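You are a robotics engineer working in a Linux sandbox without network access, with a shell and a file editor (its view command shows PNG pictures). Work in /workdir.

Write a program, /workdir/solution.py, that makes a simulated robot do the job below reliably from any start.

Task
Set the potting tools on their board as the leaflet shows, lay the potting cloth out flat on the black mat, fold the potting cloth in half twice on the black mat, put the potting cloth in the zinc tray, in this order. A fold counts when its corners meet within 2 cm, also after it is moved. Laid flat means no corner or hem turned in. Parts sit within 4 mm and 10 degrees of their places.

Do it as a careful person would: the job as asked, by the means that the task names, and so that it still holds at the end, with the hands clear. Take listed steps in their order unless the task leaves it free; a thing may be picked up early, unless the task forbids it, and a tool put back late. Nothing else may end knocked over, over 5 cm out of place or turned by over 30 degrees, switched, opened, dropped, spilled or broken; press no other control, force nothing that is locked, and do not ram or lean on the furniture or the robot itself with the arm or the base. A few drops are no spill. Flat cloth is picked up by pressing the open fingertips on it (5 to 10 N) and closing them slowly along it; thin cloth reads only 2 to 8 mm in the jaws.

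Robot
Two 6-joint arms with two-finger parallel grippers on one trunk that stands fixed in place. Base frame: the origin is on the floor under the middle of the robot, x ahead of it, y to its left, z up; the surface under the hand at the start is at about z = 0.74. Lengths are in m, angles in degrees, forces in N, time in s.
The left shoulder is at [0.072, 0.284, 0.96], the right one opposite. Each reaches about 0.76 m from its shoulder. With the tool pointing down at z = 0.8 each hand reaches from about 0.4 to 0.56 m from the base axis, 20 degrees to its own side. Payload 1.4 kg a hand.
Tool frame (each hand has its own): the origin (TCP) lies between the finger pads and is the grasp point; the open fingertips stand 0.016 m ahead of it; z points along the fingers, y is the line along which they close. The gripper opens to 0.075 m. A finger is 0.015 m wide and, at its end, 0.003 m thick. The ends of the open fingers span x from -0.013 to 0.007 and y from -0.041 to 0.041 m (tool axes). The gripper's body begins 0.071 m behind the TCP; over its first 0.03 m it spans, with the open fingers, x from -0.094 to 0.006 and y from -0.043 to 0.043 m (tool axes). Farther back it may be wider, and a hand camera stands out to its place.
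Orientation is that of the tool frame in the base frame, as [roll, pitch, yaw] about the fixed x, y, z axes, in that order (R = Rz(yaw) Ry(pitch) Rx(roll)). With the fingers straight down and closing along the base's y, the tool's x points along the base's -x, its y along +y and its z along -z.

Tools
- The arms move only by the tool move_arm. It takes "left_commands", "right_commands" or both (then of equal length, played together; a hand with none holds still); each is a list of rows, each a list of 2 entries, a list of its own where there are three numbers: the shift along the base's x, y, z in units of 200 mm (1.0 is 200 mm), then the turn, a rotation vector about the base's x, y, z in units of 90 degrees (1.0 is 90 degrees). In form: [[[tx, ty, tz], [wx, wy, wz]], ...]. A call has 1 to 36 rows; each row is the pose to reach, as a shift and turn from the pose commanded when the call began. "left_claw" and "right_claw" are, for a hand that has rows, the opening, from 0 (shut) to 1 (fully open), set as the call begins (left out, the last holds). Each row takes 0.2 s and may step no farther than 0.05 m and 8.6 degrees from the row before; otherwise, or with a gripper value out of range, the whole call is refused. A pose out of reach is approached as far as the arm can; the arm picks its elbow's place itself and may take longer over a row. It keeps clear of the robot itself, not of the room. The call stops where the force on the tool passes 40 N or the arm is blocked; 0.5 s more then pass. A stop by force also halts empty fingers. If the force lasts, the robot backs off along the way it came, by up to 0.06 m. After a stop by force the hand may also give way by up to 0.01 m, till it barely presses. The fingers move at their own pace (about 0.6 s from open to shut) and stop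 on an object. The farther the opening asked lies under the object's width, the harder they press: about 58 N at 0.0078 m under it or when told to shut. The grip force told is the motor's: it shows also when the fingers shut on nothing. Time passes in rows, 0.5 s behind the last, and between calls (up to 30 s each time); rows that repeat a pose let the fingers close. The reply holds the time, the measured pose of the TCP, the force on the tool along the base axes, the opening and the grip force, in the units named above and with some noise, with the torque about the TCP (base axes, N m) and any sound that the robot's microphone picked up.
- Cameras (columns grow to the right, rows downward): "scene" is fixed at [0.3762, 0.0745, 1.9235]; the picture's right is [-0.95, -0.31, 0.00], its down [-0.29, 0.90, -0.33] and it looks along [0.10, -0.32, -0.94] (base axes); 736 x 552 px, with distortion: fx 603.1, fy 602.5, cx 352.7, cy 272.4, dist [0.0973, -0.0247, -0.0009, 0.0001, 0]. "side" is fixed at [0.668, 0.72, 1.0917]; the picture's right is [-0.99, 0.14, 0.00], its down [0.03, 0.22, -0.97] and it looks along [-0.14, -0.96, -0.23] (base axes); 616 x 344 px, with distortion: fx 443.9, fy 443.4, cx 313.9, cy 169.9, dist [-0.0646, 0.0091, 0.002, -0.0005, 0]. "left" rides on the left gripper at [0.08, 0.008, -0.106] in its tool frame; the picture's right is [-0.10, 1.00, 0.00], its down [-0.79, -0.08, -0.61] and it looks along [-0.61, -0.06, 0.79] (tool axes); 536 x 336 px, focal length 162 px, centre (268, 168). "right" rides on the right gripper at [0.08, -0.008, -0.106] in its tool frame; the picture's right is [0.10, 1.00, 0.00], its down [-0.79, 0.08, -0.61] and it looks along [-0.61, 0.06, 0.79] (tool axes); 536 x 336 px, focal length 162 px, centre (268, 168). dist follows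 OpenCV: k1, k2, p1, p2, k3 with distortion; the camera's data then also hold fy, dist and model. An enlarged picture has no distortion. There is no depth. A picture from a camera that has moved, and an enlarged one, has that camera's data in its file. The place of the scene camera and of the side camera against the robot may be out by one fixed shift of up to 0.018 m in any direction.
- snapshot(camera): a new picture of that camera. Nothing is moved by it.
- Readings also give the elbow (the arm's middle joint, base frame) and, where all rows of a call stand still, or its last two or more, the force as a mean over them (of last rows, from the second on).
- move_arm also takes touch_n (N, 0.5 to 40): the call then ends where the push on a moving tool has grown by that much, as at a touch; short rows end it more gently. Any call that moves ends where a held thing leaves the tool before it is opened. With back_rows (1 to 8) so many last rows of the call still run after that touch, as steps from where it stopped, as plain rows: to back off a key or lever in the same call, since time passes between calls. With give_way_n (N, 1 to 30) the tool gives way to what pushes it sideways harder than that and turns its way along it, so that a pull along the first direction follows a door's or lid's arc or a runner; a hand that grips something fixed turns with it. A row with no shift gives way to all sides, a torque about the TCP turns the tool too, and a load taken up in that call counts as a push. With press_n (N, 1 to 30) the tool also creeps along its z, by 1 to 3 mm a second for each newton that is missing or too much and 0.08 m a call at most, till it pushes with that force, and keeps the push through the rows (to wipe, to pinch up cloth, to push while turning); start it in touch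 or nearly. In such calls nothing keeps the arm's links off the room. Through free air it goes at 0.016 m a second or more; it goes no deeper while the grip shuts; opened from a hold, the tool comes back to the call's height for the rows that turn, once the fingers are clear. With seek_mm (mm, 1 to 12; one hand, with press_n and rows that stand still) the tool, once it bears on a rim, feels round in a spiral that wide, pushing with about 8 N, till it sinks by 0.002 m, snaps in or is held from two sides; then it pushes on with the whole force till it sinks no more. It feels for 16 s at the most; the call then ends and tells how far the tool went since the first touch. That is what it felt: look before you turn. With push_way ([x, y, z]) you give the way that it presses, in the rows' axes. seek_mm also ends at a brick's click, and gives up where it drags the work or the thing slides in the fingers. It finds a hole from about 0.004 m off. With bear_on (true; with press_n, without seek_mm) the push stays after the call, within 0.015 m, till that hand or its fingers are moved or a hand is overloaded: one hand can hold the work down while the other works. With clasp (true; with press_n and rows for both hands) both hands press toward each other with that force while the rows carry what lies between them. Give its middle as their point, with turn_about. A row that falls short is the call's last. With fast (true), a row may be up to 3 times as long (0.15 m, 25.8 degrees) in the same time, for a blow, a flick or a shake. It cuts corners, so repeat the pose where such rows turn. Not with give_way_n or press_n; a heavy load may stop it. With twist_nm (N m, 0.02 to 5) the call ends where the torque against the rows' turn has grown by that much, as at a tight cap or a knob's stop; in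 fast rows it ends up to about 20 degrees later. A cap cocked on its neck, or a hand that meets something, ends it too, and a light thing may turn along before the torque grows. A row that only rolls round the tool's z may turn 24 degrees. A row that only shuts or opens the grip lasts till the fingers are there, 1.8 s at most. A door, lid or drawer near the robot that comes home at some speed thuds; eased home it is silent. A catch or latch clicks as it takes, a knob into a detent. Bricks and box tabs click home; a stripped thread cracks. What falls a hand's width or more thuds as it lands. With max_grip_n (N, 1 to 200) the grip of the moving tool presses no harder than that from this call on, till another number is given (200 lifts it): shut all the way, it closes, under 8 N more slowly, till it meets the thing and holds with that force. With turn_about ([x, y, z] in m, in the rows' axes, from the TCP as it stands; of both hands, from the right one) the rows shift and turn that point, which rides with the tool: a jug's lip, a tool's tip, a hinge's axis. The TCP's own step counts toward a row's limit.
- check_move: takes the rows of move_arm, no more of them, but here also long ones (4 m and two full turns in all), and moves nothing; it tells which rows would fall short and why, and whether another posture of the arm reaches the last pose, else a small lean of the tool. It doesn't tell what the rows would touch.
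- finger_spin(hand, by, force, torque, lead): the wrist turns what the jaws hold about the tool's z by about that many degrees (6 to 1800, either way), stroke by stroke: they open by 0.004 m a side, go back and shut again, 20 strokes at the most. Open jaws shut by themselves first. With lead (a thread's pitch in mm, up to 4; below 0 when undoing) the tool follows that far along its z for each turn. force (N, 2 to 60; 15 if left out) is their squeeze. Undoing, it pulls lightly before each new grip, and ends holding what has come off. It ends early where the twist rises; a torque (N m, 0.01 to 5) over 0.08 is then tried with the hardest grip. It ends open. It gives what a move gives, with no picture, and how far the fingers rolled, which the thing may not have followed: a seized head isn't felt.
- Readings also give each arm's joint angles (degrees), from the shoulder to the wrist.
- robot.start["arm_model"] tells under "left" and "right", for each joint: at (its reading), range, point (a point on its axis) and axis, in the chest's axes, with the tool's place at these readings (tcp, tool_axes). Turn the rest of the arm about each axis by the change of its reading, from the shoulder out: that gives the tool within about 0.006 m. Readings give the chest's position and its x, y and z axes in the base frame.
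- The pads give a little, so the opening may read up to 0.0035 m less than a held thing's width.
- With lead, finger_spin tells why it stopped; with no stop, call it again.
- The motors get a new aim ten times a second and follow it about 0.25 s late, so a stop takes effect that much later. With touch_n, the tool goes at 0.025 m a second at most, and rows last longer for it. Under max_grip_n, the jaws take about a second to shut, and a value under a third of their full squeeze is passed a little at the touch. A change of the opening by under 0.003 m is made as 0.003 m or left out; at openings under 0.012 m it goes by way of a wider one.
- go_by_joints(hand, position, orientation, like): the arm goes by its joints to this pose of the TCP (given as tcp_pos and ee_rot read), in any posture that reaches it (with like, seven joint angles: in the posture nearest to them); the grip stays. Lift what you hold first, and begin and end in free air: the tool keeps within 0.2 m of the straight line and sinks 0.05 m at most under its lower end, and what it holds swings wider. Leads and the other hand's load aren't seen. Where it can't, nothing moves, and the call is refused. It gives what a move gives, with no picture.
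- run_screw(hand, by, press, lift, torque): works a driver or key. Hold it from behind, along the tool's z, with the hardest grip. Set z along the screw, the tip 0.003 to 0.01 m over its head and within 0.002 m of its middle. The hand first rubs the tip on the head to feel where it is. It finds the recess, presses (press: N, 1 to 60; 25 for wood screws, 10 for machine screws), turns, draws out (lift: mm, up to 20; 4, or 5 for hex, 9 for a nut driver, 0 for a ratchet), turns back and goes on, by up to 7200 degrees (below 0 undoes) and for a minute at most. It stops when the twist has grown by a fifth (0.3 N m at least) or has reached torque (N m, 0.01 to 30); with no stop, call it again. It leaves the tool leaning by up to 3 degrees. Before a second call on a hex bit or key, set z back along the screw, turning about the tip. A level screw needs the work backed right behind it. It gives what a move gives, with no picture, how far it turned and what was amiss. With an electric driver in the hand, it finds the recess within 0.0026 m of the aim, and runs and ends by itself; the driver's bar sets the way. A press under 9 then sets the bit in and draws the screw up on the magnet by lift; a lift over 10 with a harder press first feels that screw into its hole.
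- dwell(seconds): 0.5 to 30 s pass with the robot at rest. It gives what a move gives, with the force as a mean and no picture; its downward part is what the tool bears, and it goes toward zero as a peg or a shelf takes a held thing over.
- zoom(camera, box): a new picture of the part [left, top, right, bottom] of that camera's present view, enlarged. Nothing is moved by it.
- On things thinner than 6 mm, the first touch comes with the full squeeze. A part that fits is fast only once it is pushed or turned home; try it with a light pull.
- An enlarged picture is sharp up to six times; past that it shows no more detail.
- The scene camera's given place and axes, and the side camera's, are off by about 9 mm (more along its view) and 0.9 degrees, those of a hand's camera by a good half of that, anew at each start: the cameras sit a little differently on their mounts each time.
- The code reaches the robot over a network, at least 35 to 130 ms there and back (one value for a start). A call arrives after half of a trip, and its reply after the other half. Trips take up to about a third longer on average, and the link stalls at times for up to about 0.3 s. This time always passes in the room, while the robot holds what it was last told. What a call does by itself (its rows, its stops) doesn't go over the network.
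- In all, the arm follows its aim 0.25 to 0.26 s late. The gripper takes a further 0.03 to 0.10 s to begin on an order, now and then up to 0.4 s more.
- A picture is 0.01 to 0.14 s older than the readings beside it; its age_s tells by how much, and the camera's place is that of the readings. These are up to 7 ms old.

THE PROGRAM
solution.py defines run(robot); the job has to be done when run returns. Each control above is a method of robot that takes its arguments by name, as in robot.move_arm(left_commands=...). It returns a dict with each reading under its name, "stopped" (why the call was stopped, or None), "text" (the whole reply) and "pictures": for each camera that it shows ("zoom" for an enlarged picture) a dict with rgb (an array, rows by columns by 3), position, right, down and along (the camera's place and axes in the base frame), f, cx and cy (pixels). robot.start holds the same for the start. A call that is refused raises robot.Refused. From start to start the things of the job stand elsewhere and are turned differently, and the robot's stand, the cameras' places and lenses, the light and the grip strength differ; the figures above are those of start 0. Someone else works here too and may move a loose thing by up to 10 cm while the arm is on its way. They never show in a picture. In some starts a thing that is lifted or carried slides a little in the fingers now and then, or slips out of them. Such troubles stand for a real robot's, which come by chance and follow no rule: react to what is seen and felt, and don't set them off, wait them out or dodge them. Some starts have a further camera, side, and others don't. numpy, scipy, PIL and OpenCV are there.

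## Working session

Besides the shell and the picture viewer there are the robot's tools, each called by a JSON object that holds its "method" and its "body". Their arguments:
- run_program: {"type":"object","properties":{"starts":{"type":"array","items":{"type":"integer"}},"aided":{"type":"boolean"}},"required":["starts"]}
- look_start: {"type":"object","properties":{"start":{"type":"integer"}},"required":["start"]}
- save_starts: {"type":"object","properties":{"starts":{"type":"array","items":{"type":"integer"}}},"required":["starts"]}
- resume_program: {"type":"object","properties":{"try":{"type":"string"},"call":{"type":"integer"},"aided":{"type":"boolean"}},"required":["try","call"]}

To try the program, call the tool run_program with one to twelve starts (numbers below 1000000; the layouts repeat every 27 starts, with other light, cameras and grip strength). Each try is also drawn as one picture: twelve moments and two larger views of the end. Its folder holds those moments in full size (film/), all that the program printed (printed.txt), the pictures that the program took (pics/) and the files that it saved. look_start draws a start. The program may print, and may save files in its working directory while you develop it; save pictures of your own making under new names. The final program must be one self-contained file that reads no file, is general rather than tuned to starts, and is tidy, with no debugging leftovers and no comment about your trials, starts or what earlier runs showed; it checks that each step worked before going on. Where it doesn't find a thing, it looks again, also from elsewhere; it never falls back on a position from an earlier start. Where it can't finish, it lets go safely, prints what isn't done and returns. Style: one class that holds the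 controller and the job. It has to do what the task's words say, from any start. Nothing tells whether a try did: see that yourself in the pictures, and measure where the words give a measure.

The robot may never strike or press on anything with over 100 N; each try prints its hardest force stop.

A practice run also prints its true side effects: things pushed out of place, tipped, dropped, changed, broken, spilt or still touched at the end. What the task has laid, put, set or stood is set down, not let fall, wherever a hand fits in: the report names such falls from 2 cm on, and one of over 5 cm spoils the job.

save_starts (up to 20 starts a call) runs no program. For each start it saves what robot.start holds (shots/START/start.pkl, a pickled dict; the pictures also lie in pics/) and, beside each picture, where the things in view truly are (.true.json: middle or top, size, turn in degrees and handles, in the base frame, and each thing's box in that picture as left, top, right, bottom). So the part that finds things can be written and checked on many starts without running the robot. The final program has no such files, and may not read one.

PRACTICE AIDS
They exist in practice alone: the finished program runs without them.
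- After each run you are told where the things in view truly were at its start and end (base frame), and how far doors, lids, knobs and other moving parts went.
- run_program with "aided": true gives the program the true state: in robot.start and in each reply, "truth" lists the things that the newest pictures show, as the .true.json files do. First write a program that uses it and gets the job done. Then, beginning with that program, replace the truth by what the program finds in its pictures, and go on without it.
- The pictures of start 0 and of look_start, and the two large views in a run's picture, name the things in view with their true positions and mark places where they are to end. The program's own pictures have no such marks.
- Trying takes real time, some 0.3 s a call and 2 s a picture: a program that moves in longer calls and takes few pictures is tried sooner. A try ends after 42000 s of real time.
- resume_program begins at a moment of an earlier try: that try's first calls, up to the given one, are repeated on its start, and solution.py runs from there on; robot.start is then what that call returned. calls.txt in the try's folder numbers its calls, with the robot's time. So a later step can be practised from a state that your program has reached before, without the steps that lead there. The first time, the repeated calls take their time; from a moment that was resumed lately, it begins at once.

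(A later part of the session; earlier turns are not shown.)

```bash
cd /workdir; python - <<'E'
import pickle,numpy as np
from PIL import Image
o=pickle.load(open('runs/099_start226/o.pkl','rb'));s=o['start'];print(s['text'][:900]);print([ (k,v) for k,v in (o['left']['truth'].items() if isinstance(o['left']['truth'],dict) else enumerate(o['left']['truth'])) if 'blower' in str(k)+str(v)])
W=Image.new('RGB',(1400,500))
a=Image.fromarray(o['z']['pictures']['zoom']['rgb']);a=a.resize((500,500));W.paste(a,(0,0))
a=Image.fromarray(o['scene']['pictures']['scene']['rgb']).crop((0,150,200,400)).resize((400,500),Image.BICUBIC);W.paste(a,(500,0))
a=Image.open('runs/098_start226/pics/103_left.png').crop((200,100,340,240)).resize((500,500),Image.BICUBIC);W.paste(a,(900,0))
W.save('tmp/m.png')
E
awk '$1>=112 && $1<=130' runs/098_start226/calls.txt | tr '\n' ';'; sed -n 20,150p src/g_arms.py; grep -h "    def calibrate" -A40 src/*.py
```

```text
clock: 165.0
left_tcp_pos: [0.45, 0.743, 0.8]
left_ee_rot: [-175.1, 29.1, -75.6]
left_ft_force: [1.8, 2.0, 5.0]
left_mean force: [0.32, -0.42, 5.49]
left_ft_torque: [-0.05, 0.08, 0.0]
left_finger_gap: 0.0428
left_grip_force: 9.9
left_joint angles: [-45.9, 77.7, 0.0, 21.6, 60.2, 111.7, 53.3]
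left_elbow: [0.254, 0.4989, 1.0159]
right_tcp_pos: [0.0191, -0.5427, 0.9952]
right_ee_rot: [179.6, 10.2, 79.9]
right_ft_force: [-0.1, -1.9, 0.2]
right_mean force: [0.2, -2.05, 0.91]
right_ft_torque: [-0.04, 0.02, 0.01]
right_finger_gap: 0.075
right_grip_force: 0.0
right_joint angles: [-99.9, -5.4, 0.0, 105.4, 69.8, 89.7, 0.3]
right_elbow: [0.0609, -0.2949, 1.2228]
left joints allow a turn about the tool's z of: [0.0, -60.0]
chest position: [-0.0001, -0.0, 0.96]
chest axes: [[1.0, 0.0, 0.0001], [0.0, 1.0, 0.0001], [-0.0001, -0.0001, 1.0]]
[(7, {'name': 'air blower', 'centre': [0.451, 0.738, 0.814], 'size': [0.049, 0.049, 0.112], 'yaw': 10.0, 'tilt': 18, 'foot_top_z': [0.752, 0.875]})]
112 185.9 s move_arm;113 187.2 s move_arm;114 188.7 s move_arm;115 188.8 s zoom;116 190.1 s move_arm;117 191.1 s move_arm;118 192.1 s move_arm;119 193.7 s move_arm;120 194.7 s move_arm;121 195.7 s move_arm;122 196.6 s move_arm;123 198.3 s move_arm;124 205.4 s move_arm;125 207.0 s move_arm;126 207.1 s snapshot;127 207.4 s zoom;128 208.2 s zoom;129 208.5 s zoom;130 208.8 s zoom;
    # ------------------------------------------------------------ moving

    def motor_angles(self, hand):
        return solve_arm(hand, read_pose(self.reading, hand))[0]

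    def where(self, hand):
        return true_pose(hand, self.errors[hand], self.motor_angles(hand), self.sense[hand])

    def gap(self, hand):
        return self.reading[hand + "_finger_gap"]

    def angles_for(self, hand, T):
        """Motor angles that put the tool at these true poses, backlash aside, and their slack."""
        q, slack = solve_arm(hand, pose(p=-self.errors[hand][16:19]) @ T)
        q = q - joint_errors(self.errors[hand], q, 0.0)
        return q, np.minimum(slack + 0.07 * (slack > 0), np.minimum(q - JOINT_LOW, JOINT_HIGH - q).min(-1))

    def aims_along(self, hand, path):
        """Motor aims that lead each joint along a path through its friction band and backlash."""
        anchor, sense = self.motor_angles(hand), self.sense[hand].copy()
        play = self.errors[hand][6:12]
        lag = self.aim[hand] - anchor
        anchor = anchor + play * sense
        aims, senses = [], []
        for q in path:
            moving = np.abs(q - anchor) > 0.0015
            way = np.sign(q - anchor)
            band = np.where(way > 0, *self.band[hand]) * friction_load(q)
            stuck = np.clip(lag * way, band, 1.6 * band) if len(path) == 1 else band
            lag, sense, anchor = np.where(moving, way * stuck, lag), np.where(moving, way, sense), np.where(moving, q, anchor)
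            aims.append(np.clip(anchor - play * sense + lag, JOINT_LOW, JOINT_HIGH))
            senses.append(sense)
        return aims, senses

    def regain_aim(self, hand):
        """Aims the motors where they stand: a stop or a pressing move leaves their aim unknown."""
        self.aim[hand], self.aim_lost[hand] = self.motor_angles(hand), False
        try:
            self.reading = self.robot.go_by_joints(hand=hand, position=self.reading[hand + "_tcp_pos"], like=self.reading[hand + "_joint angles"],
                                                   orientation=self.reading[hand + "_ee_rot"])
        except self.robot.Refused:
            self.aim_lost[hand] = True

    def next_rows(self, goals, stretch):
        """Takes as many motor aims off the list as make one call; gives the rows and the last aims."""
        last = {h: self.aim[h] for h in goals[0]}
        origins = {h: tool_pose(h, q) for h, q in last.items()}
        rows, before = {h: [] for h in last}, {h: np.zeros((2, 3)) for h in last}
        for _ in range(36):
            for parts in itertools.count(1):
                aims = {h: q + (goals[0][h] - q) / parts for h, q in last.items()}
                row = {h: pose_change(origins[h], tool_pose(h, q)) for h, q in aims.items()}
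                if all((np.linalg.norm(row[h] - before[h], axis=1) <= stretch * ROW_LIMITS).all() for h in last):
                    break
            last, before = aims, row
            for h in last:
                rows[h].append((row[h] / ROW_UNITS[:, None]).tolist())
            if parts == 1:
                goals.pop(0)
            if not goals or max(norm(r[1]) for r in row.values()) > 2.4:
                break
        return rows, last

    def play(self, paths, claws=None, still=1, free=False, **options):
        """Runs joint paths of one or both hands together; returns why it was stopped, or None."""
        for h in paths:
            if self.aim_lost[h] and "press_n" not in options:
                self.regain_aim(h)
        plans = {h: self.aims_along(h, p) for h, p in paths.items()}
        goals = [{h: plans[h][0][min(i, len(p) - 1)] for h, p in paths.items()} for i in range(max(map(len, paths.values())) + still)]
        start, stopped, short = {h: self.motor_angles(h) for h in paths}, None, False
        while goals and not stopped:
            rows, aims = self.next_rows(goals, 3 if options.get("fast") else 1)
            call = {h + "_commands": r for h, r in rows.items()}
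            call.update({h + "_claw": float(np.clip(gap / FULL_GAP, 0, 1)) for h, gap in (claws or {}).items()})
            self.reading, claws = self.robot.move_arm(**call, **options), None
            self.aim.update(aims)
            short = short or "short by" in self.reading["text"]
            behind = max(np.abs(self.motor_angles(h) - aims[h]).max() for h in paths) > 0.09 or shortfall(self.reading) > 0.03
            stopped = self.reading["stopped"] or ("blocked" if short and behind else None)
        for h in paths:
            q, sense = self.motor_angles(h), plans[h][1][-1]
            self.aim_lost[h] = bool(stopped or short or "press_n" in options or self.aim_lost[h])
            moved = np.abs(q - start[h]) > 0.003
            self.sense[h] = np.where(moved, np.sign(q - start[h]) if stopped else sense, self.sense[h])
            if free and still and not self.aim_lost[h]:
                self.learn_friction(h, [start[h], *paths[h]], sense)
        return stopped

    def learn_friction(self, hand, path, sense):
        """Follows how far each joint trails its aim, up and down, after it has moved slowly through free air."""
        q = self.motor_angles(hand)
        slow = ((q - path[0]) * sense > 0.006) & (np.abs(path[-1] - path[-2]) < 0.06)
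        seen = np.clip((self.aim[hand] - q) * sense / friction_load(q), 0.2 * FRICTION_BAND, 2.2 * FRICTION_BAND)
        self.band[hand] += 0.25 * np.array([slow & (sense > 0), slow & (sense < 0)]) * (seen - self.band[hand])

    def line(self, hand, goal, step=0.04, start=None):
        """Joint path of a straight move, one entry for each 0.2 s."""
        start = self.where(hand) if start is None else start
        count = math.ceil(max(norm(goal[:3, 3] - start[:3, 3]) / step, norm(turn_of(inverse(start) @ goal)) / 0.13, 1e-9))
        return list(self.angles_for(hand, np.array([blend(start, goal, (i + 1) / count) for i in range(count)]))[0])

    def swing(self, hand, goal, start=None):
        """Joint path with all joints turning evenly to these motor angles."""
        start = self.motor_angles(hand) if start is None else start
        poses = [tool_pose(hand, start + (goal - start) * s) for s in np.linspace(0, 1, 9)]
        steps = [inverse(A) @ B for A, B in zip(poses, poses[1:])]
        count = math.ceil(8 * max(max(norm(S[:3, 3]) / 0.045, norm(turn_of(S)) / 0.136) for S in steps) + 1e-9)
        return [start + (goal - start) * (i + 1) / count for i in range(count)]

    def settle(self, hand, goal, within=0.0012, tries=4):
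        """Nudges the tool until it rests at a pose, its height less strictly; gives how far off it stays."""
        for _ in range(tries):
            shift, twist = pose_change(self.where(hand), goal)
            if (norm(shift * [1, 1, 0.4]) < within and norm(twist) < 0.02) or self.play({hand: [self.angles_for(hand, goal)[0]]}):
                break
        return norm(pose_change(self.where(hand), goal)[0])

    # ------------------------------------------------------------ looking

    def picture(self, name, box=None):
        """A developed picture with the camera at its best known pose and the robot blanked out."""
        if box is None:
            cam = camera_of(self.robot.snapshot(camera=name)["pictures"][name])
            if self.gains.get(name) is None:
                self.gains[name] = colour_gain(cam.rgb)
        else:
            cam = camera_of(self.robot.zoom(camera=name, box=[int(round(b)) for b in box])["pictures"]["zoom"])
        if name in HANDS:
            cam.angles, cam.sense = solve_arm(name, cam.T @ inverse(MOUNT[name]))[0], self.sense[name].copy()
    def calibrate(self):
        """Each hand looks at the table from several postures; that gives its arm's errors and the scene camera's."""
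        views = {hand: [] for hand in HANDS}
        for hand in HANDS:
            for q in self.calibration_poses(hand, 9):
                self.play({hand: self.swing(hand, q)}, still=4, free=True)
                views[hand].append(self.picture(hand))
            self.park([hand])
            self.gains[hand] = np.median([g for g in (colour_gain(cam.rgb) for cam in views[hand]) if g is not None] or [np.ones(3)], 0)
            for cam in views[hand]:
                cover(develop(cam, self.gains[hand]), cam.covered)
        tips = {hand: fingertip_pixels(hand, views[hand]) for hand in HANDS}
        for reaches in ((30, 20, 12, 7, 4, 2), (8, 4, 2)):
            sightings = [self.sight_landmarks(hand, cam, reaches) for hand in HANDS for cam in views[hand]]
            misses = self.fit_arms(sightings, tips)
        log('calib %.1f' % misses.max())  # DEV
```

View /workdir/tmp/m.png

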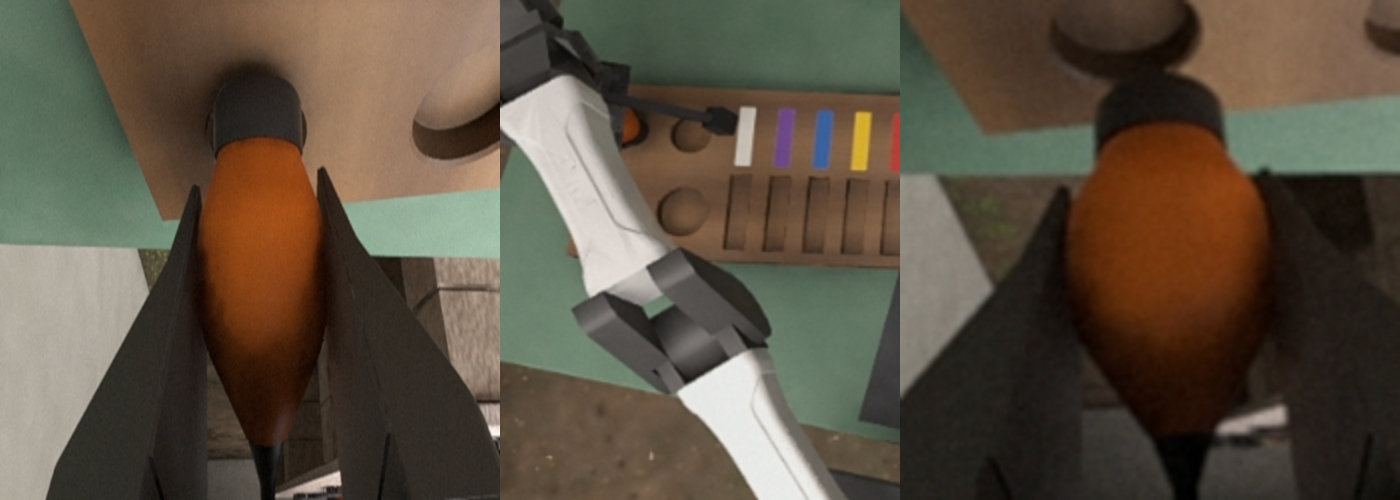

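```bash
cd /workdir; sed -n 222,292p src/k_items.py; grep -h "    def pose_quality" -A22 src/*.py; cat exp/p1.py exp/v1.py; grep -h "    def draw_near" -A28 src/*.py; grep -h "   down \|in hand\|wider" runs/094*/dev.txt | cut -c1-170 | head -40
```

```text
        """What it costs a hand to come to an item and to leave it, for item poses that stand on one level."""
        T, floor = places @ grasps, self.floor_under(places[0, :3, 3])
        lifted = self.eased(hand, pose(p=0.04 * UP) @ T, item.sway)
        stations = np.concatenate([T, T @ blend(np.eye(4), STAND_OFF, 0.5), T @ STAND_OFF, self.hover_over(hand, T), lifted])
        slack, room = self.pose_quality(hand, stations, item.opening, (item.name, "table", OTHER[hand], "board" * int(floor == BOARD_Z)))
        slack, room = slack.reshape(5, -1).min(0), room.reshape(5, -1).min(0)
        room = np.minimum(room, lowest(T, item.opening, 0.025) - floor - 0.004)
        reach = np.linalg.norm(T[:, :2, 3] - SHOULDER[hand][:2], axis=1)
        return ((1.5 if item.upright else 5) * (1 + T[:, 2, 2]) + 4 * np.maximum(reach - 0.5, 0) + 5 * np.maximum(0.25 - slack, 0)
                + 100 * np.maximum(0.02 - room, 0) + 50 * ((slack < 0.03) | (room < 0.001)))

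    def best_places(self, hand, item, places, costs, grasps):
        """For each grasp, the least cost of access to one of an item's poses, with that pose's own cost; and that pose."""
        cost = self.access_cost(hand, item, np.repeat(places, len(grasps), 0), np.tile(grasps, (len(places), 1, 1)))
        cost = cost.reshape(-1, len(grasps)) + costs[:, None]
        return cost.min(0), places[cost.argmin(0)]

    def best_tilts(self, hand, item, P, grasps, dislike=12):
        """For each grasp, the cost of access to an item's pose, and that pose rolled as suits the hand best."""
        return self.best_places(hand, item, P @ item.tilts, dislike * item.tilts[:, 2, 1] ** 2, grasps)

    def plan_lift(self, hand, item, A, B, grasp):
        """Tool poses that swing an item from over one pose to over another, round or over what stands between; and their cost."""
        out = np.array([A, B])[:, :2, 3] - SHOULDER[hand][:2]
        bearing, radius = np.arctan2(out[:, 1], out[:, 0]), np.linalg.norm(out, axis=1)
        spin = np.diff(bearing + wrap(np.array([heading((P @ grasp)[:, 1]) for P in (A, B)]) - math.pi / 2 - bearing))[0]
        s = np.pad(np.linspace(0, 1, 2 + int(max(norm(out[1] - out[0]) / 0.035, abs(spin) / 0.2))), 3, "edge")
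        turns = np.array([pose(turn(spin * x * UP)) @ blend(A, pose(turn(-spin * UP)) @ B, x) for x in s])

        def tools(steps, detours):
            P, at = turns[steps], np.interp(s[steps], (0, 1), bearing)
            xy = SHOULDER[hand][:2] + ((np.interp(s[steps], (0, 1), radius) + detours[:, 0]) * [np.cos(at), np.sin(at)]).T
            P[:, :3, 3] = lift_to(xy, LIFT_Z + item.rest + detours[:, 1])
            return self.eased(hand, P @ grasp, item.sway), np.linalg.norm(xy[:, None] - SHOULDER[hand][:2] - out, axis=2).min(1)

        for detours in (DETOURS[:1], DETOURS):
            T, from_end = tools(np.repeat(np.arange(len(s)), len(detours)), np.tile(detours, (len(s), 1)))
            slack, room = self.pose_quality(hand, T, item.width, (item.name, OTHER[hand]), balls_at(apply(inverse(grasp), item.bulk), 0.002))
            wanted = np.minimum(0.004 + 0.3 * from_end, 0.018)
            costs = (np.maximum(0.15 - slack, 0) + 60 * np.maximum(wanted - room, 0) + 50 * (room < 0.4 * wanted)).reshape(len(s), -1)
            if costs.sum() < 0.1:
                break
        route, cost = cheapest_route(costs + np.maximum(detours[:, 1], -30 * detours[:, 1]), detours)
        chosen = ndimage.gaussian_filter1d(detours[route], 0.6, axis=0)
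        chosen[[0, -1]] = detours[route][[0, -1]]
        moves = np.r_[True, (np.abs(np.diff(np.column_stack([s, chosen]), axis=0)) > 1e-3).any(1)]
        return list(tools(np.nonzero(moves)[0], chosen[moves])[0]), cost

    def relay_places(self, item, tip):
        """Poses at which an item, so tipped, can be set down on free ground, and their costs."""
        spots = lift_to(self.ground.origin + 0.01 * np.argwhere(self.ground.room[::3, ::3] > 0.035) * 3, MAT_Z + item.rest)
        spots = spots[np.max([np.linalg.norm(spots - SHOULDER[h], axis=1) for h in HANDS], 0) < 0.72]
        S = level_poses(spots, np.radians(np.arange(0, 360, 20)))
        room = map_value(self.ground, self.ground.room, placed(S @ tip, item.bulk[::3])).min(1, initial=1)
        return S[room > 0.015], 25 * np.maximum(0.06 - room[room > 0.015], 0)

    def easiest_grasps(self, hand, S, grasps, ends, costs):
        """For each of the poses, which grasp looks easiest between there and its end pose, and a rough cost of that."""
        best = np.argsort(costs)[:14]
        T = S[:, None] @ grasps[best]
        q, slack = self.angles_for(hand, T)
        slack = np.minimum(slack, self.angles_for(hand, pose(p=0.08 * UP) @ T)[1])
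        swing = np.abs(q - self.angles_for(hand, ends[best] @ grasps[best])[0]) @ [0.5, 0.3, 0.3, 0.1, 0.3, 0.15]
        cost = costs[best] + swing + 5 * np.maximum(0.25 - slack, 0) + 50 * (slack < 0.03)
        return best[cost.argmin(1)], cost.min(1)

    def plan_move(self, item, holder=None, grasp=None, relay_cost=2.0, turning=False):
        """The best next move of an item: into its seat, or to a place from where it can be brought there; or None.

        An item that has toppled or rolled over is set down so turned that it comes to rest nearer to the right way up;
        where no hand can raise it as it lies, it is first only turned."""
    def pose_quality(self, hand, T, gap, skip=(), load=None):
        """Joint slack and clearance for true tool poses; poses out of reach get no clearance."""
        q, slack = self.angles_for(hand, T)
        room, ok = np.full(len(T), -1.0), slack > 0.02
        if ok.any():
            room[ok] = self.clearance(hand, T[ok], q[ok], gap, skip, load)
        return slack, room

    def way_to(self, hand, goal, gap=0.0, load=None, skip=()):
        """Joint path to these motor angles, by way of a raised posture where the direct way is not clear."""
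        start, width = self.motor_angles(hand), max(gap, self.gap(hand))

        def room(route):
            q = np.concatenate([np.linspace(a, b, int(np.abs(b - a).max() / 0.04) + 2) for a, b in zip(route, route[1:])])
            T = np.array([true_pose(hand, self.errors[hand], x, 0.0) for x in q])
            clear = self.clearance(hand, T, q, width, skip, load)
            from_start, to_goal = (np.linalg.norm(T[:, :3, 3] - T[i, :3, 3], axis=1) for i in (0, -1))
            wanted = np.minimum(0.03, np.minimum(clear[0] - 0.004 + 0.1 * from_start, clear[-1] - 0.004 + 0.1 * to_goal))
            return (clear - wanted).min()

        def raised(q, by):
            return np.clip(q - by * np.array([0, 1.0, 0.2, -0.8, 0, 0]), JOINT_LOW + 0.05, JOINT_HIGH - 0.05)

_stage=dev_stage
def dev_stage(j,name,arg=None):
    _stage(j,name,arg)
    if name=='items' and not hasattr(j,'t_items'): j.t_items=j.reading['clock'];j.robot._cap[0]=max(min(j.t_items+1850,2650),j.t_items+1200)
    if name=='fold1' and not getattr(j,'once',0): j.once=1;j.robot._cap[0]=max(j.robot._cap[0],j.reading['clock']+550)
def may_redo(j): return False and not hasattr(j,'redone') and j.robot._cap[0]-j.reading['clock']>600
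def dev_redo(j):
    if may_redo(j) and int(j.reading['clock']*10)%4==0 and abs(wrap(4*heading(j.mat[:,0])))<1.5: j.redone=1;log('FORCED REDO from mat');return True
_stow=PottingJob.stow_cloth
def stow(j,*a):
    r=_stow(j,*a);log('STOWED',r,pairs(j))
    if r and may_redo(j): j.redone=1;log('FORCED REDO from tray');return False
    return r
PottingJob.stow_cloth=stow
_attempt=PottingJob.attempt
def attempt(j,step):
    for _ in range(3):
        try: return _attempt(j,step)
        except TimeoutError: raise
        except Exception: log('BUG',traceback.format_exc()[-900:]);j.leave_off()
PottingJob.attempt=attempt
def run(robot):
    j=PottingJob(Counted(robot));j.keep=0;j.robot._cap[0]=1500
    log('UNDONE',guarded(j.perform));guarded(dev_done,j)
def run(robot):
    j=PottingJob(Counted(robot));j.keep=1;j.robot._cap[0]=335
    log('UNDONE',guarded(j.perform))
    def draw_near(self, item):
        """Draws the tray and all that is in it a little nearer if an item lies in it out of reach."""
        inside = {name: inverse(self.tray) @ P for name, P in self.poses.items() if self.floor_under(P[:3, 3]) == TRAY_Z}
        way = min(((SHOULDER[h] - self.poses[item.name][:3, 3]) * [1, 1, 0] for h in HANDS), key=norm)
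        if item.name in inside and norm(way) > 0.57 and not self.off_table(shifted(self.tray, 0.03 * unit(way)), TRAY_HALF):
            self.drag_tray(0.03 * unit(way), False)
            self.poses.update({name: self.tray @ P for name, P in inside.items()})

    def clear_tray(self):
        """Draws the empty tray away until the cloth has room between it and the board."""
        F = self.table_frame()
        for attempt in range(4):
            wanted = min(-0.015, 0.02 - self.intrusion(self.board, BOARD_HALF) - 0.03)
            if self.intrusion(self.tray, TRAY_HALF) < wanted + 0.025:
                break
            shifts = [length * sign * self.tray[:3, k] for k, sign in itertools.product((0, 1), (1, -1)) for length in np.arange(0.02, 0.2, 0.01)
                      if sign * self.tray[:3, k] @ F[:3, 1] < -0.45]
            self.drag_tray(min(shifts, key=lambda by: 5 * max(self.intrusion(shifted(self.tray, by), TRAY_HALF) - wanted, 0)
                               + norm(by) + 20 * self.off_table(shifted(self.tray, by), TRAY_HALF)), attempt % 2 == 0)

    def strayed(self, name):
        return (self.homes[name] - getattr(self, name))[:3, 3] * [1, 1, 0]

    def return_furniture(self):
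        """Puts tray and board back where they stood; tells whether both are there."""
        for attempt in range(6):
            if norm(self.strayed("tray")) > STRAY - 0.012:
                self.drag_tray(self.strayed("tray"), attempt % 2 == 0)
        for _ in range(5):
   in hand 0.69 0.58 [[-0.8, -0.2, 0.3], [-0.0, -3.4, 0.0]] err [-3  0  6] -2 tilt 3
   down [[-0.8, 3.4, 4.3], [1.6, 1.0, -0.7]] [0.7, -2.4, 5.6]
   in hand 0.67 0.59 [[0.5, -0.3, -1.0], [0.1, -0.2, 0.0]] err [-6  2  2] -0 tilt 0
   down [[-1.1, -0.5, 0.1], [0.2, 0.3, -0.4]] [-1.7, -0.2, 5.2]
   in hand 0.79 0.87 [[1.2, -0.1, -0.3], [0.5, 0.1, 0.1]] err [-7 -1  5] -1 tilt 1
   down [[0.2, -0.0, 3.1], [0.1, 0.1, -0.0]] [-0.3, -0.3, 3.8]
   in hand 0.85 0.75 [[-0.8, -0.2, -0.3], [0.3, 0.5, -0.0]] err [-4 -1  2] -2 tilt 1
   down [[-0.1, 0.4, 0.3], [0.1, -0.1, 0.1]] [-1.1, 0.5, 3.5]
   in hand 0.81 0.79 [[-1.2, 0.2, -3.0], [0.1, 0.7, -0.0]] err [-5  3  3] -2 tilt 2
   down [[-0.5, 0.5, 2.2], [-0.0, 0.2, -0.1]] [0.6, -0.7, 5.0]
   in hand 0.75 0.63 [[2.8, -0.3, -1.0], [0.1, -1.3, -0.0]] err [-3  4  1] 1 tilt 0
   down [[-1.5, -1.7, -2.2], [0.2, 0.3, -0.2]] [-0.8, 0.6, 3.9]
   in hand 0.77 0.63 [[-2.0, -0.5, -0.2], [0.0, -0.1, 0.0]] err [-14   6   2] -0 tilt 1
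   down [[-1.1, 0.9, 1.2], [-0.1, -0.0, 0.1]] [3.5, 3.6, 1.6]
   in hand 0.81 0.69 [[-2.9, 0.0, -0.1], [-0.3, -0.5, -0.0]] err [-3  4  2] -0 tilt 1
   down [[-0.8, -0.2, -1.2], [-0.3, 0.3, 0.0]] [-0.2, 0.4, 5.3]
   in hand 0.78 0.73 [[-0.1, -0.2, 1.5], [-0.3, 0.4, 0.0]] err [-15   5   0] 1 tilt 1
   down [[1.2, -1.8, 0.7], [-0.1, 0.0, -0.2]] [1.8, 1.2, 8.4]
   in hand 0.90 0.85 [[-1.7, -0.4, -0.6], [0.0, -1.6, 0.0]] err [-4  6  0] -0 tilt 1
   down [[-1.6, -1.3, -3.0], [-0.2, 0.4, -0.2]] [-0.9, -0.4, 2.6]
   in hand 0.70 0.49 [[-4.5, -0.1, -2.5], [-0.2, 0.0, 0.0]] err [4 0 1] -0 tilt 1
   down [[-0.6, 0.6, -0.3], [0.0, -0.2, 0.2]] [-1.5, 0.2, 6.1]
   in hand 0.74 0.78 [[-1.7, -0.3, -0.5], [0.1, 0.5, -0.0]] err [2 0 3] -1 tilt 1
   down [[0.5, -0.8, 2.8], [-0.3, 0.2, -0.3]] [-0.3, 0.2, 3.9]
   in hand 0.83 0.77 [[-0.7, -0.2, 0.5], [-0.2, -0.1, -0.0]] err [ 3 -2  2] -1 tilt 0
   down [[-2.0, -0.8, 1.3], [-0.1, 0.3, 0.1]] [-1.0, -1.0, 5.5]
   in hand 0.98 0.85 [[-2.9, -0.1, 0.4], [0.0, -0.3, 0.0]] err [-3  0  1] -2 tilt 1
   down [[-1.5, 1.1, -1.7], [-0.0, 0.4, -0.0]] [-0.6, -0.8, 4.2]
   in hand 0.87 0.82 [[-0.6, -0.1, -3.0], [-0.1, -1.4, 0.0]] err [ 3 -1  2] -4 tilt 0
   down [[-2.5, -0.1, 0.0], [-0.1, 0.3, 0.0]] [-0.7, -1.1, 4.5]
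   in hand 0.89 0.86 [[-1.3, -0.3, 0.1], [-0.0, -0.7, 0.0]] err [-1 -1  2] -2 tilt 1
   down [[0.0, -0.4, 1.2], [-0.3, -0.0, 0.0]] [-0.8, -1.1, 5.0]
   in hand 0.80 0.65 [[-3.0, -0.0, -0.5], [0.0, -0.2, -0.0]] err [17  9  1] 1 tilt 1
   down [[-2.3, 1.7, 0.8], [0.4, -0.1, 0.8]] [-1.5, -0.6, 3.5]
   in hand 0.74 0.58 [[-0.3, -0.1, 1.1], [-0.0, -2.1, -0.0]] err [9 8 3] -0 tilt 1
   down [[0.1, 0.5, 1.7], [0.1, 0.0, 0.1]] [0.8, 1.0, 6.8]
   in hand 0.81 0.82 [[0.6, -0.1, -1.2], [0.3, 0.5, 0.0]] err [19  6  2] 2 tilt 1
   down [[-1.1, 0.6, 0.4], [-0.2, 0.2, 0.1]] [0.3, -0.9, 3.7]
   in hand 0.69 0.62 [[-1.8, 0.0, 2.0], [-0.1, 0.2, -0.0]] err [11  6  4] 2 tilt 1
   down [[0.3, 0.1, 2.7], [-0.1, -0.3, -0.1]] [-0.5, -0.7, 4.8]
```

```bash
cd /workdir; cat > tmp/e5.py <<'E'
from ed import *
between('src/b_vision.py','def find_board','def find_tray','''def find_board(cam, filled=()):
    """The board is sought with one of its tags, or of the handles in its filled slots, on that one's colour; or with its end on an edge of wood."""
    marks = [(colour, "wood" * (colour == "white"), x, TAGS[colour])
             for colour in ("blue", "purple", "red", "white") for x in (TAG_X, SLOT_X)[:1 + (colour in filled)]]
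    poses = np.concatenate([level_poses(places_of_colour(cam, colour, BOARD_Z, 0.01, beside), np.radians(np.arange(0, 360, 6))) @ pose(p=[-x, -y, 0])
                            for colour, beside, x, y in marks + [("wood", "table+mat", 0.0, BOARD_HALF[1] - 0.003)]])
    pattern = BOARD_PATTERN + [(box_grid((SLOT_X, TAGS[colour]), (0.024, 0), 0.016, 0.008), colour, 0.16) for colour in filled]
    return best_match(cam, pattern, poses, 0.012, 0.1, 20) if len(poses) else (None, 0.0)


''')
sub('src/b_vision.py','''    (box_outline((0, 0), BOARD_HALF - 0.008, 0.03)[0], "wood", 0.6),
''','''    (np.vstack([box_grid((TAG_X, y), (0.024, 0), 0.016) for y in TAGS.values()]), "wood", -0.3),
    (box_outline((0, 0), BOARD_HALF - 0.008, 0.03)[0], "wood", 0.6),
''')
sub('src/f_items.py','def better(fit','''def seek_past(cam, item, ground, known, toppled, decoys):
    """Seeks an item; at a place where a hand has looked for it in vain, it has to show the more clearly each time."""
    fit = seek_item(cam, item, ground, known, toppled)
    misses = fit and sum(norm(fit.pose[:2, 3] - place) < 0.026 for place in decoys)
    if misses and fit.quality < 0.54 + 0.06 * misses:
        return seek_item(cam, item, ground[cKDTree(decoys).query(ground[:, :2])[0] > 0.026], known, toppled)
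    return fit


def better(fit''')
f='src/k_items.py'
sub(f,'''            taken += [solid(P, (0, 0, 1), 0.02) for name, P in self.decoys if name == item.name]
''','')
sub(f,'''                best = better(best, seek_item(cam, item, places, known))
                if item.upright and item.name in self.handled:
                    best = better(best, seek_item(cam, item, places, known, toppled=True))
''','''                for toppled in (False, True)[:1 + (item.upright and item.name in self.handled)]:
                    best = better(best, seek_past(cam, item, places, known, toppled, self.decoys[item.name]))
''')
sub(f,'''                self.decoys = [d for d in self.decoys if d[0] != item.name]
''','''                self.decoys[item.name].clear()
''')
sub(f,'''self.decoys.append((item.name, self.poses.pop(item.name)))''','''self.decoys[item.name].append(self.poses.pop(item.name)[:2, 3])''')
sub('src/g_arms.py','''        self.poses, self.first_seen, self.rolls, self.decoys = {}, {}, {}, []
''','''        self.poses, self.first_seen, self.rolls = {}, {}, {}
        self.decoys, self.setbacks = collections.defaultdict(list), collections.defaultdict(list)
''')
sub('src/a_geom.py','import functools','import collections\nimport functools')
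sub(f,'''        """What it costs a hand to come to an item and to leave it, for item poses that stand on one level."""
''','''        """What it costs a hand to come to an item and to leave it, for item poses that stand on one level; more in a way that has failed."""
''')
sub(f,'''        return ((1.5 if item.upright else 5) * (1 + T[:, 2, 2]) + 4 * np.maximum(reach - 0.5, 0) + 5 * np.maximum(0.25 - slack, 0)
                + 100 * np.maximum(0.02 - room, 0) + 50 * ((slack < 0.03) | (room < 0.001)))
''','''        failed = sum(np.maximum(1.3 - np.linalg.norm((T - S) * [1, 1, 1, 20], axis=(1, 2)), 0) for S in self.setbacks[hand, item.name])
        return ((1.5 if item.upright else 5) * (1 + T[:, 2, 2]) + 4 * np.maximum(reach - 0.5, 0) + 5 * np.maximum(0.25 - slack, 0)
                + 100 * np.maximum(0.02 - room, 0) + 50 * ((slack < 0.03) | (room < 0.001)) + 2.5 * failed)
''')
sub(f,'''            if grasp is not None and (roll or item.name in self.rolls):
                self.poses[item.name] = self.where(move.hand) @ inverse(grasp)
                move = self.plan_move(held, move.hand, grasp) or move
            move = None if grasp is None else self.deliver(held, move, grasp)
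''','''            if grasp is None:
                self.setbacks[move.hand, item.name].append(move.start @ move.grasp)
                break
            if roll or item.name in self.rolls:
                self.poses[item.name] = self.where(move.hand) @ inverse(grasp)
                move = self.plan_move(held, move.hand, grasp) or move
            move = self.deliver(held, move, grasp)
''')
sub(f,'''            if seat is not None or attempt == 8:
                target = target if seat is None else seat @ inverse(self.board @ item.seat) @ target
                if (self.lower_item(hand, item, target @ grasp) or not move.final or attempt == 8) and self.holds(hand, item):
                    self.release(hand, item, target, target @ grasp, move.final)
                    return move
            ways = [([shifted(target @ grasp, 0.025 * UP)], 0.015, 3)]
            if seat is None or attempt % 3 == 2:
                self.poses[item.name] = self.where(hand) @ inverse(grasp)
''','''            if seat is not None or attempt == 8:
                target = target if seat is None else seat @ inverse(self.board @ item.seat) @ target
                down = self.lower_item(hand, item, target @ grasp)
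                tipped = move.final and self.has_tipped(hand, item, grasp)
                if ((down and not tipped) or not move.final or attempt == 8) and self.holds(hand, item):
                    self.release(hand, item, target, target @ grasp, move.final)
                    return move
            ways = [([shifted(target @ grasp, 0.025 * UP)], 0.015, 3)]
            if seat is None or tipped or attempt % 3 == 2:
                grasp = inverse(self.poses[item.name]) @ self.where(hand) if tipped else grasp
                self.poses[item.name] = self.where(hand) @ inverse(grasp)
''')
sub(f,'''            grasp, target = self.look_in_hand(hand, item, grasp), move.target
''','''            grasp, target, tipped = self.look_in_hand(hand, item, grasp), move.target, False
''')
sub(f,'''    def deliver(self''','''    def has_tipped(self, hand, item, grasp):
        """Looks whether a tall item has tipped in the fingers, as it does when its foot meets the rim of its well."""
        if item.rest < 0.04 or not self.holds(hand, item):
            return False
        self.look_in_hand(hand, item, grasp)
        log('   TILT %.1f' % np.degrees(np.arccos(min(1, self.poses[item.name][2, 2]))), item.name)  # DEV
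        return self.poses[item.name][2, 2] < math.cos(0.15)

    def deliver(self''')
sub(f,'''        return norm(pose_change(goal, self.where(hand))[0]) < (0.017''','''        log('   straddle', np.round(pose_change(goal, self.where(hand)) * [[1e3], [57.3]], 1).tolist(), self.reading[hand + '_ft_force'], self.reading[hand + '_joint angles'], self.reading['text'][-200:] if 'short' in self.reading['text'] else '')  # DEV
        return norm(pose_change(goal, self.where(hand))[0]) < (0.017''')
E
PYTHONPATH=. python tmp/e5.py; grep -n "decoys" src/*.py exp/{clib,ilib,plib,devhead}.py | cut -c1-150; cat > t181.py <<'E'
exec(open('dev.py').read())
import time
from multiprocessing import Pool
log=lambda *a:None
def one(d):
    G=colour_gain(load(d+'/pics/000_scene.png').rgb);o=[d[-3:]]
    for hide in (0,1):
        c=load(d+'/pics/005_scene.png');m=np.zeros(c.rgb.shape[:2],np.uint8);paint_hull(m,c,box_corners(*PLATFORM));m=cv2.dilate(m,np.ones((5,5),np.uint8))
        if hide: paint_hull(m,c,apply(b,box_corners([.07,-.09,0],[.07,.12,0])))
        cover(develop(c,G),m);t=time.time();b,sb=find_board(c);t=time.time()-t
        o+=[b[:2,3].round(3),round(np.degrees(heading(b[:,0]))),'%.2f %.1fs'%(sb,t)]
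    return o
if __name__=='__main__':
    with Pool(2) as p:
        for l in p.imap(one,sorted(glob.glob('runs/098*')+glob.glob('runs/094*'))): print(*l,flush=True)
E
python t181.py; sed -i 's/335/300/' exp/v1.py; ./mk.sh clib ilib plib v1
```

```text
src/f_items.py:323:def seek_past(cam, item, ground, known, toppled, decoys):
src/f_items.py:326:    misses = fit and sum(norm(fit.pose[:2, 3] - place) < 0.026 for place in decoys)
src/f_items.py:328:        return seek_item(cam, item, ground[cKDTree(decoys).query(ground[:, :2])[0] > 0.026], known, toppled)
src/g_arms.py:18:        self.decoys, self.setbacks = collections.defaultdict(list), collections.defaultdict(list)
src/k_items.py:92:                    best = better(best, seek_past(cam, item, places, known, toppled, self.decoys[item.name]))
src/k_items.py:97:                self.decoys[item.name].clear()
src/k_items.py:367:                self.decoys[item.name].append(self.poses.pop(item.name)[:2, 3])
000 [0.454 0.414] -146 1.90 0.1s [0.454 0.413] -146 0.80 0.1s
001 [0.331 0.565] -31 1.87 0.1s [0.329 0.567] -31 0.77 0.1s
002 [0.338 0.512] 158 1.87 0.1s [0.338 0.51 ] 158 0.78 0.1s
003 [0.466 0.435] 3 1.90 0.1s [ 0.529 -0.21 ] 103 0.72 0.1s
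157 [0.515 0.328] -18 1.89 0.1s [0.514 0.329] -18 0.79 0.1s
205 [0.383 0.296] 43 1.89 0.1s [0.382 0.295] 42 0.78 0.1s
216 [ 0.698 -0.053] -33 1.90 0.1s [ 0.695 -0.051] -33 0.81 0.1s
220 [0.461 0.425] 3 1.90 0.1s [0.459 0.429] 3 0.81 0.1s
224 [0.162 0.482] -101 0.94 0.1s [0.156 0.482] -102 0.80 0.1s
225 [0.531 0.422] 170 1.86 0.1s [0.526 0.421] 172 0.75 0.1s
226 [0.428 0.508] 12 1.90 0.1s [0.426 0.513] 11 0.81 0.1s
227 [0.458 0.475] -141 1.90 0.1s [0.458 0.474] -142 0.80 0.1s
228 [0.396 0.405] 129 1.88 0.1s [0.394 0.403] 128 0.78 0.1s
229 [0.416 0.405] -47 1.90 0.1s [0.415 0.406] -47 0.80 0.1s
230 [0.464 0.238] -6 1.90 0.2s [ 0.553 -0.46 ] 70 0.74 0.1s
231 [0.47  0.484] -18 1.90 0.1s [0.473 0.489] -19 0.81 0.1s
232 [0.385 0.278] 44 1.89 0.1s [ 0.427 -0.501] -24 0.67 0.1s
233 [0.449 0.308] -111 1.90 0.2s [0.453 0.305] -112 0.81 0.1s
234 [0.377 0.452] 87 1.90 0.1s [ 0.344 -0.408] -94 0.68 0.1s
235 [0.517 0.306] -40 1.90 0.1s [ 0.535 -0.373] -124 0.71 0.1s
```

```bash
cd /workdir; sed -i 's/0.03)\[0\], "wood", 0.6),/0.03)[0], "wood", 1.0),/' src/b_vision.py; python t181.py; ./mk.sh clib ilib plib v1
```

```text
000 [0.453 0.415] -146 2.30 0.1s [0.455 0.414] -146 1.09 0.1s
001 [0.331 0.566] -30 2.26 0.1s [0.332 0.563] -28 1.05 0.1s
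002 [0.338 0.512] 158 2.27 0.1s [0.338 0.51 ] 158 1.06 0.1s
003 [0.466 0.435] 3 2.30 0.1s [0.471 0.435] 4 1.08 0.1s
157 [0.515 0.328] -18 2.28 0.1s [0.514 0.329] -18 1.08 0.1s
205 [0.383 0.296] 43 2.28 0.1s [0.383 0.296] 43 1.07 0.1s
216 [ 0.698 -0.053] -33 2.30 0.1s [ 0.695 -0.051] -33 1.10 0.1s
220 [0.461 0.425] 3 2.30 0.1s [0.459 0.429] 3 1.10 0.1s
224 [0.162 0.482] -101 1.24 0.1s [0.156 0.482] -102 1.08 0.1s
225 [0.531 0.422] 170 2.25 0.1s [0.53  0.422] 170 1.04 0.1s
226 [0.428 0.508] 12 2.30 0.1s [0.426 0.513] 11 1.10 0.1s
227 [0.455 0.475] -142 2.30 0.1s [0.455 0.476] -140 1.08 0.1s
228 [0.396 0.405] 129 2.27 0.1s [0.394 0.403] 128 1.07 0.1s
229 [0.416 0.405] -47 2.30 0.1s [0.419 0.402] -45 1.08 0.1s
230 [0.464 0.238] -6 2.30 0.1s [0.468 0.242] -8 1.10 0.1s
231 [0.47  0.484] -18 2.30 0.1s [0.473 0.489] -19 1.10 0.1s
232 [0.385 0.278] 44 2.29 0.1s [0.415 0.292] 31 0.81 0.1s
233 [0.449 0.308] -111 2.30 0.2s [0.453 0.305] -112 1.10 0.1s
234 [0.377 0.452] 87 2.30 0.1s [0.38  0.492] 88 0.84 0.1s
235 [0.517 0.306] -40 2.30 0.1s [0.516 0.309] -40 1.09 0.1s
```

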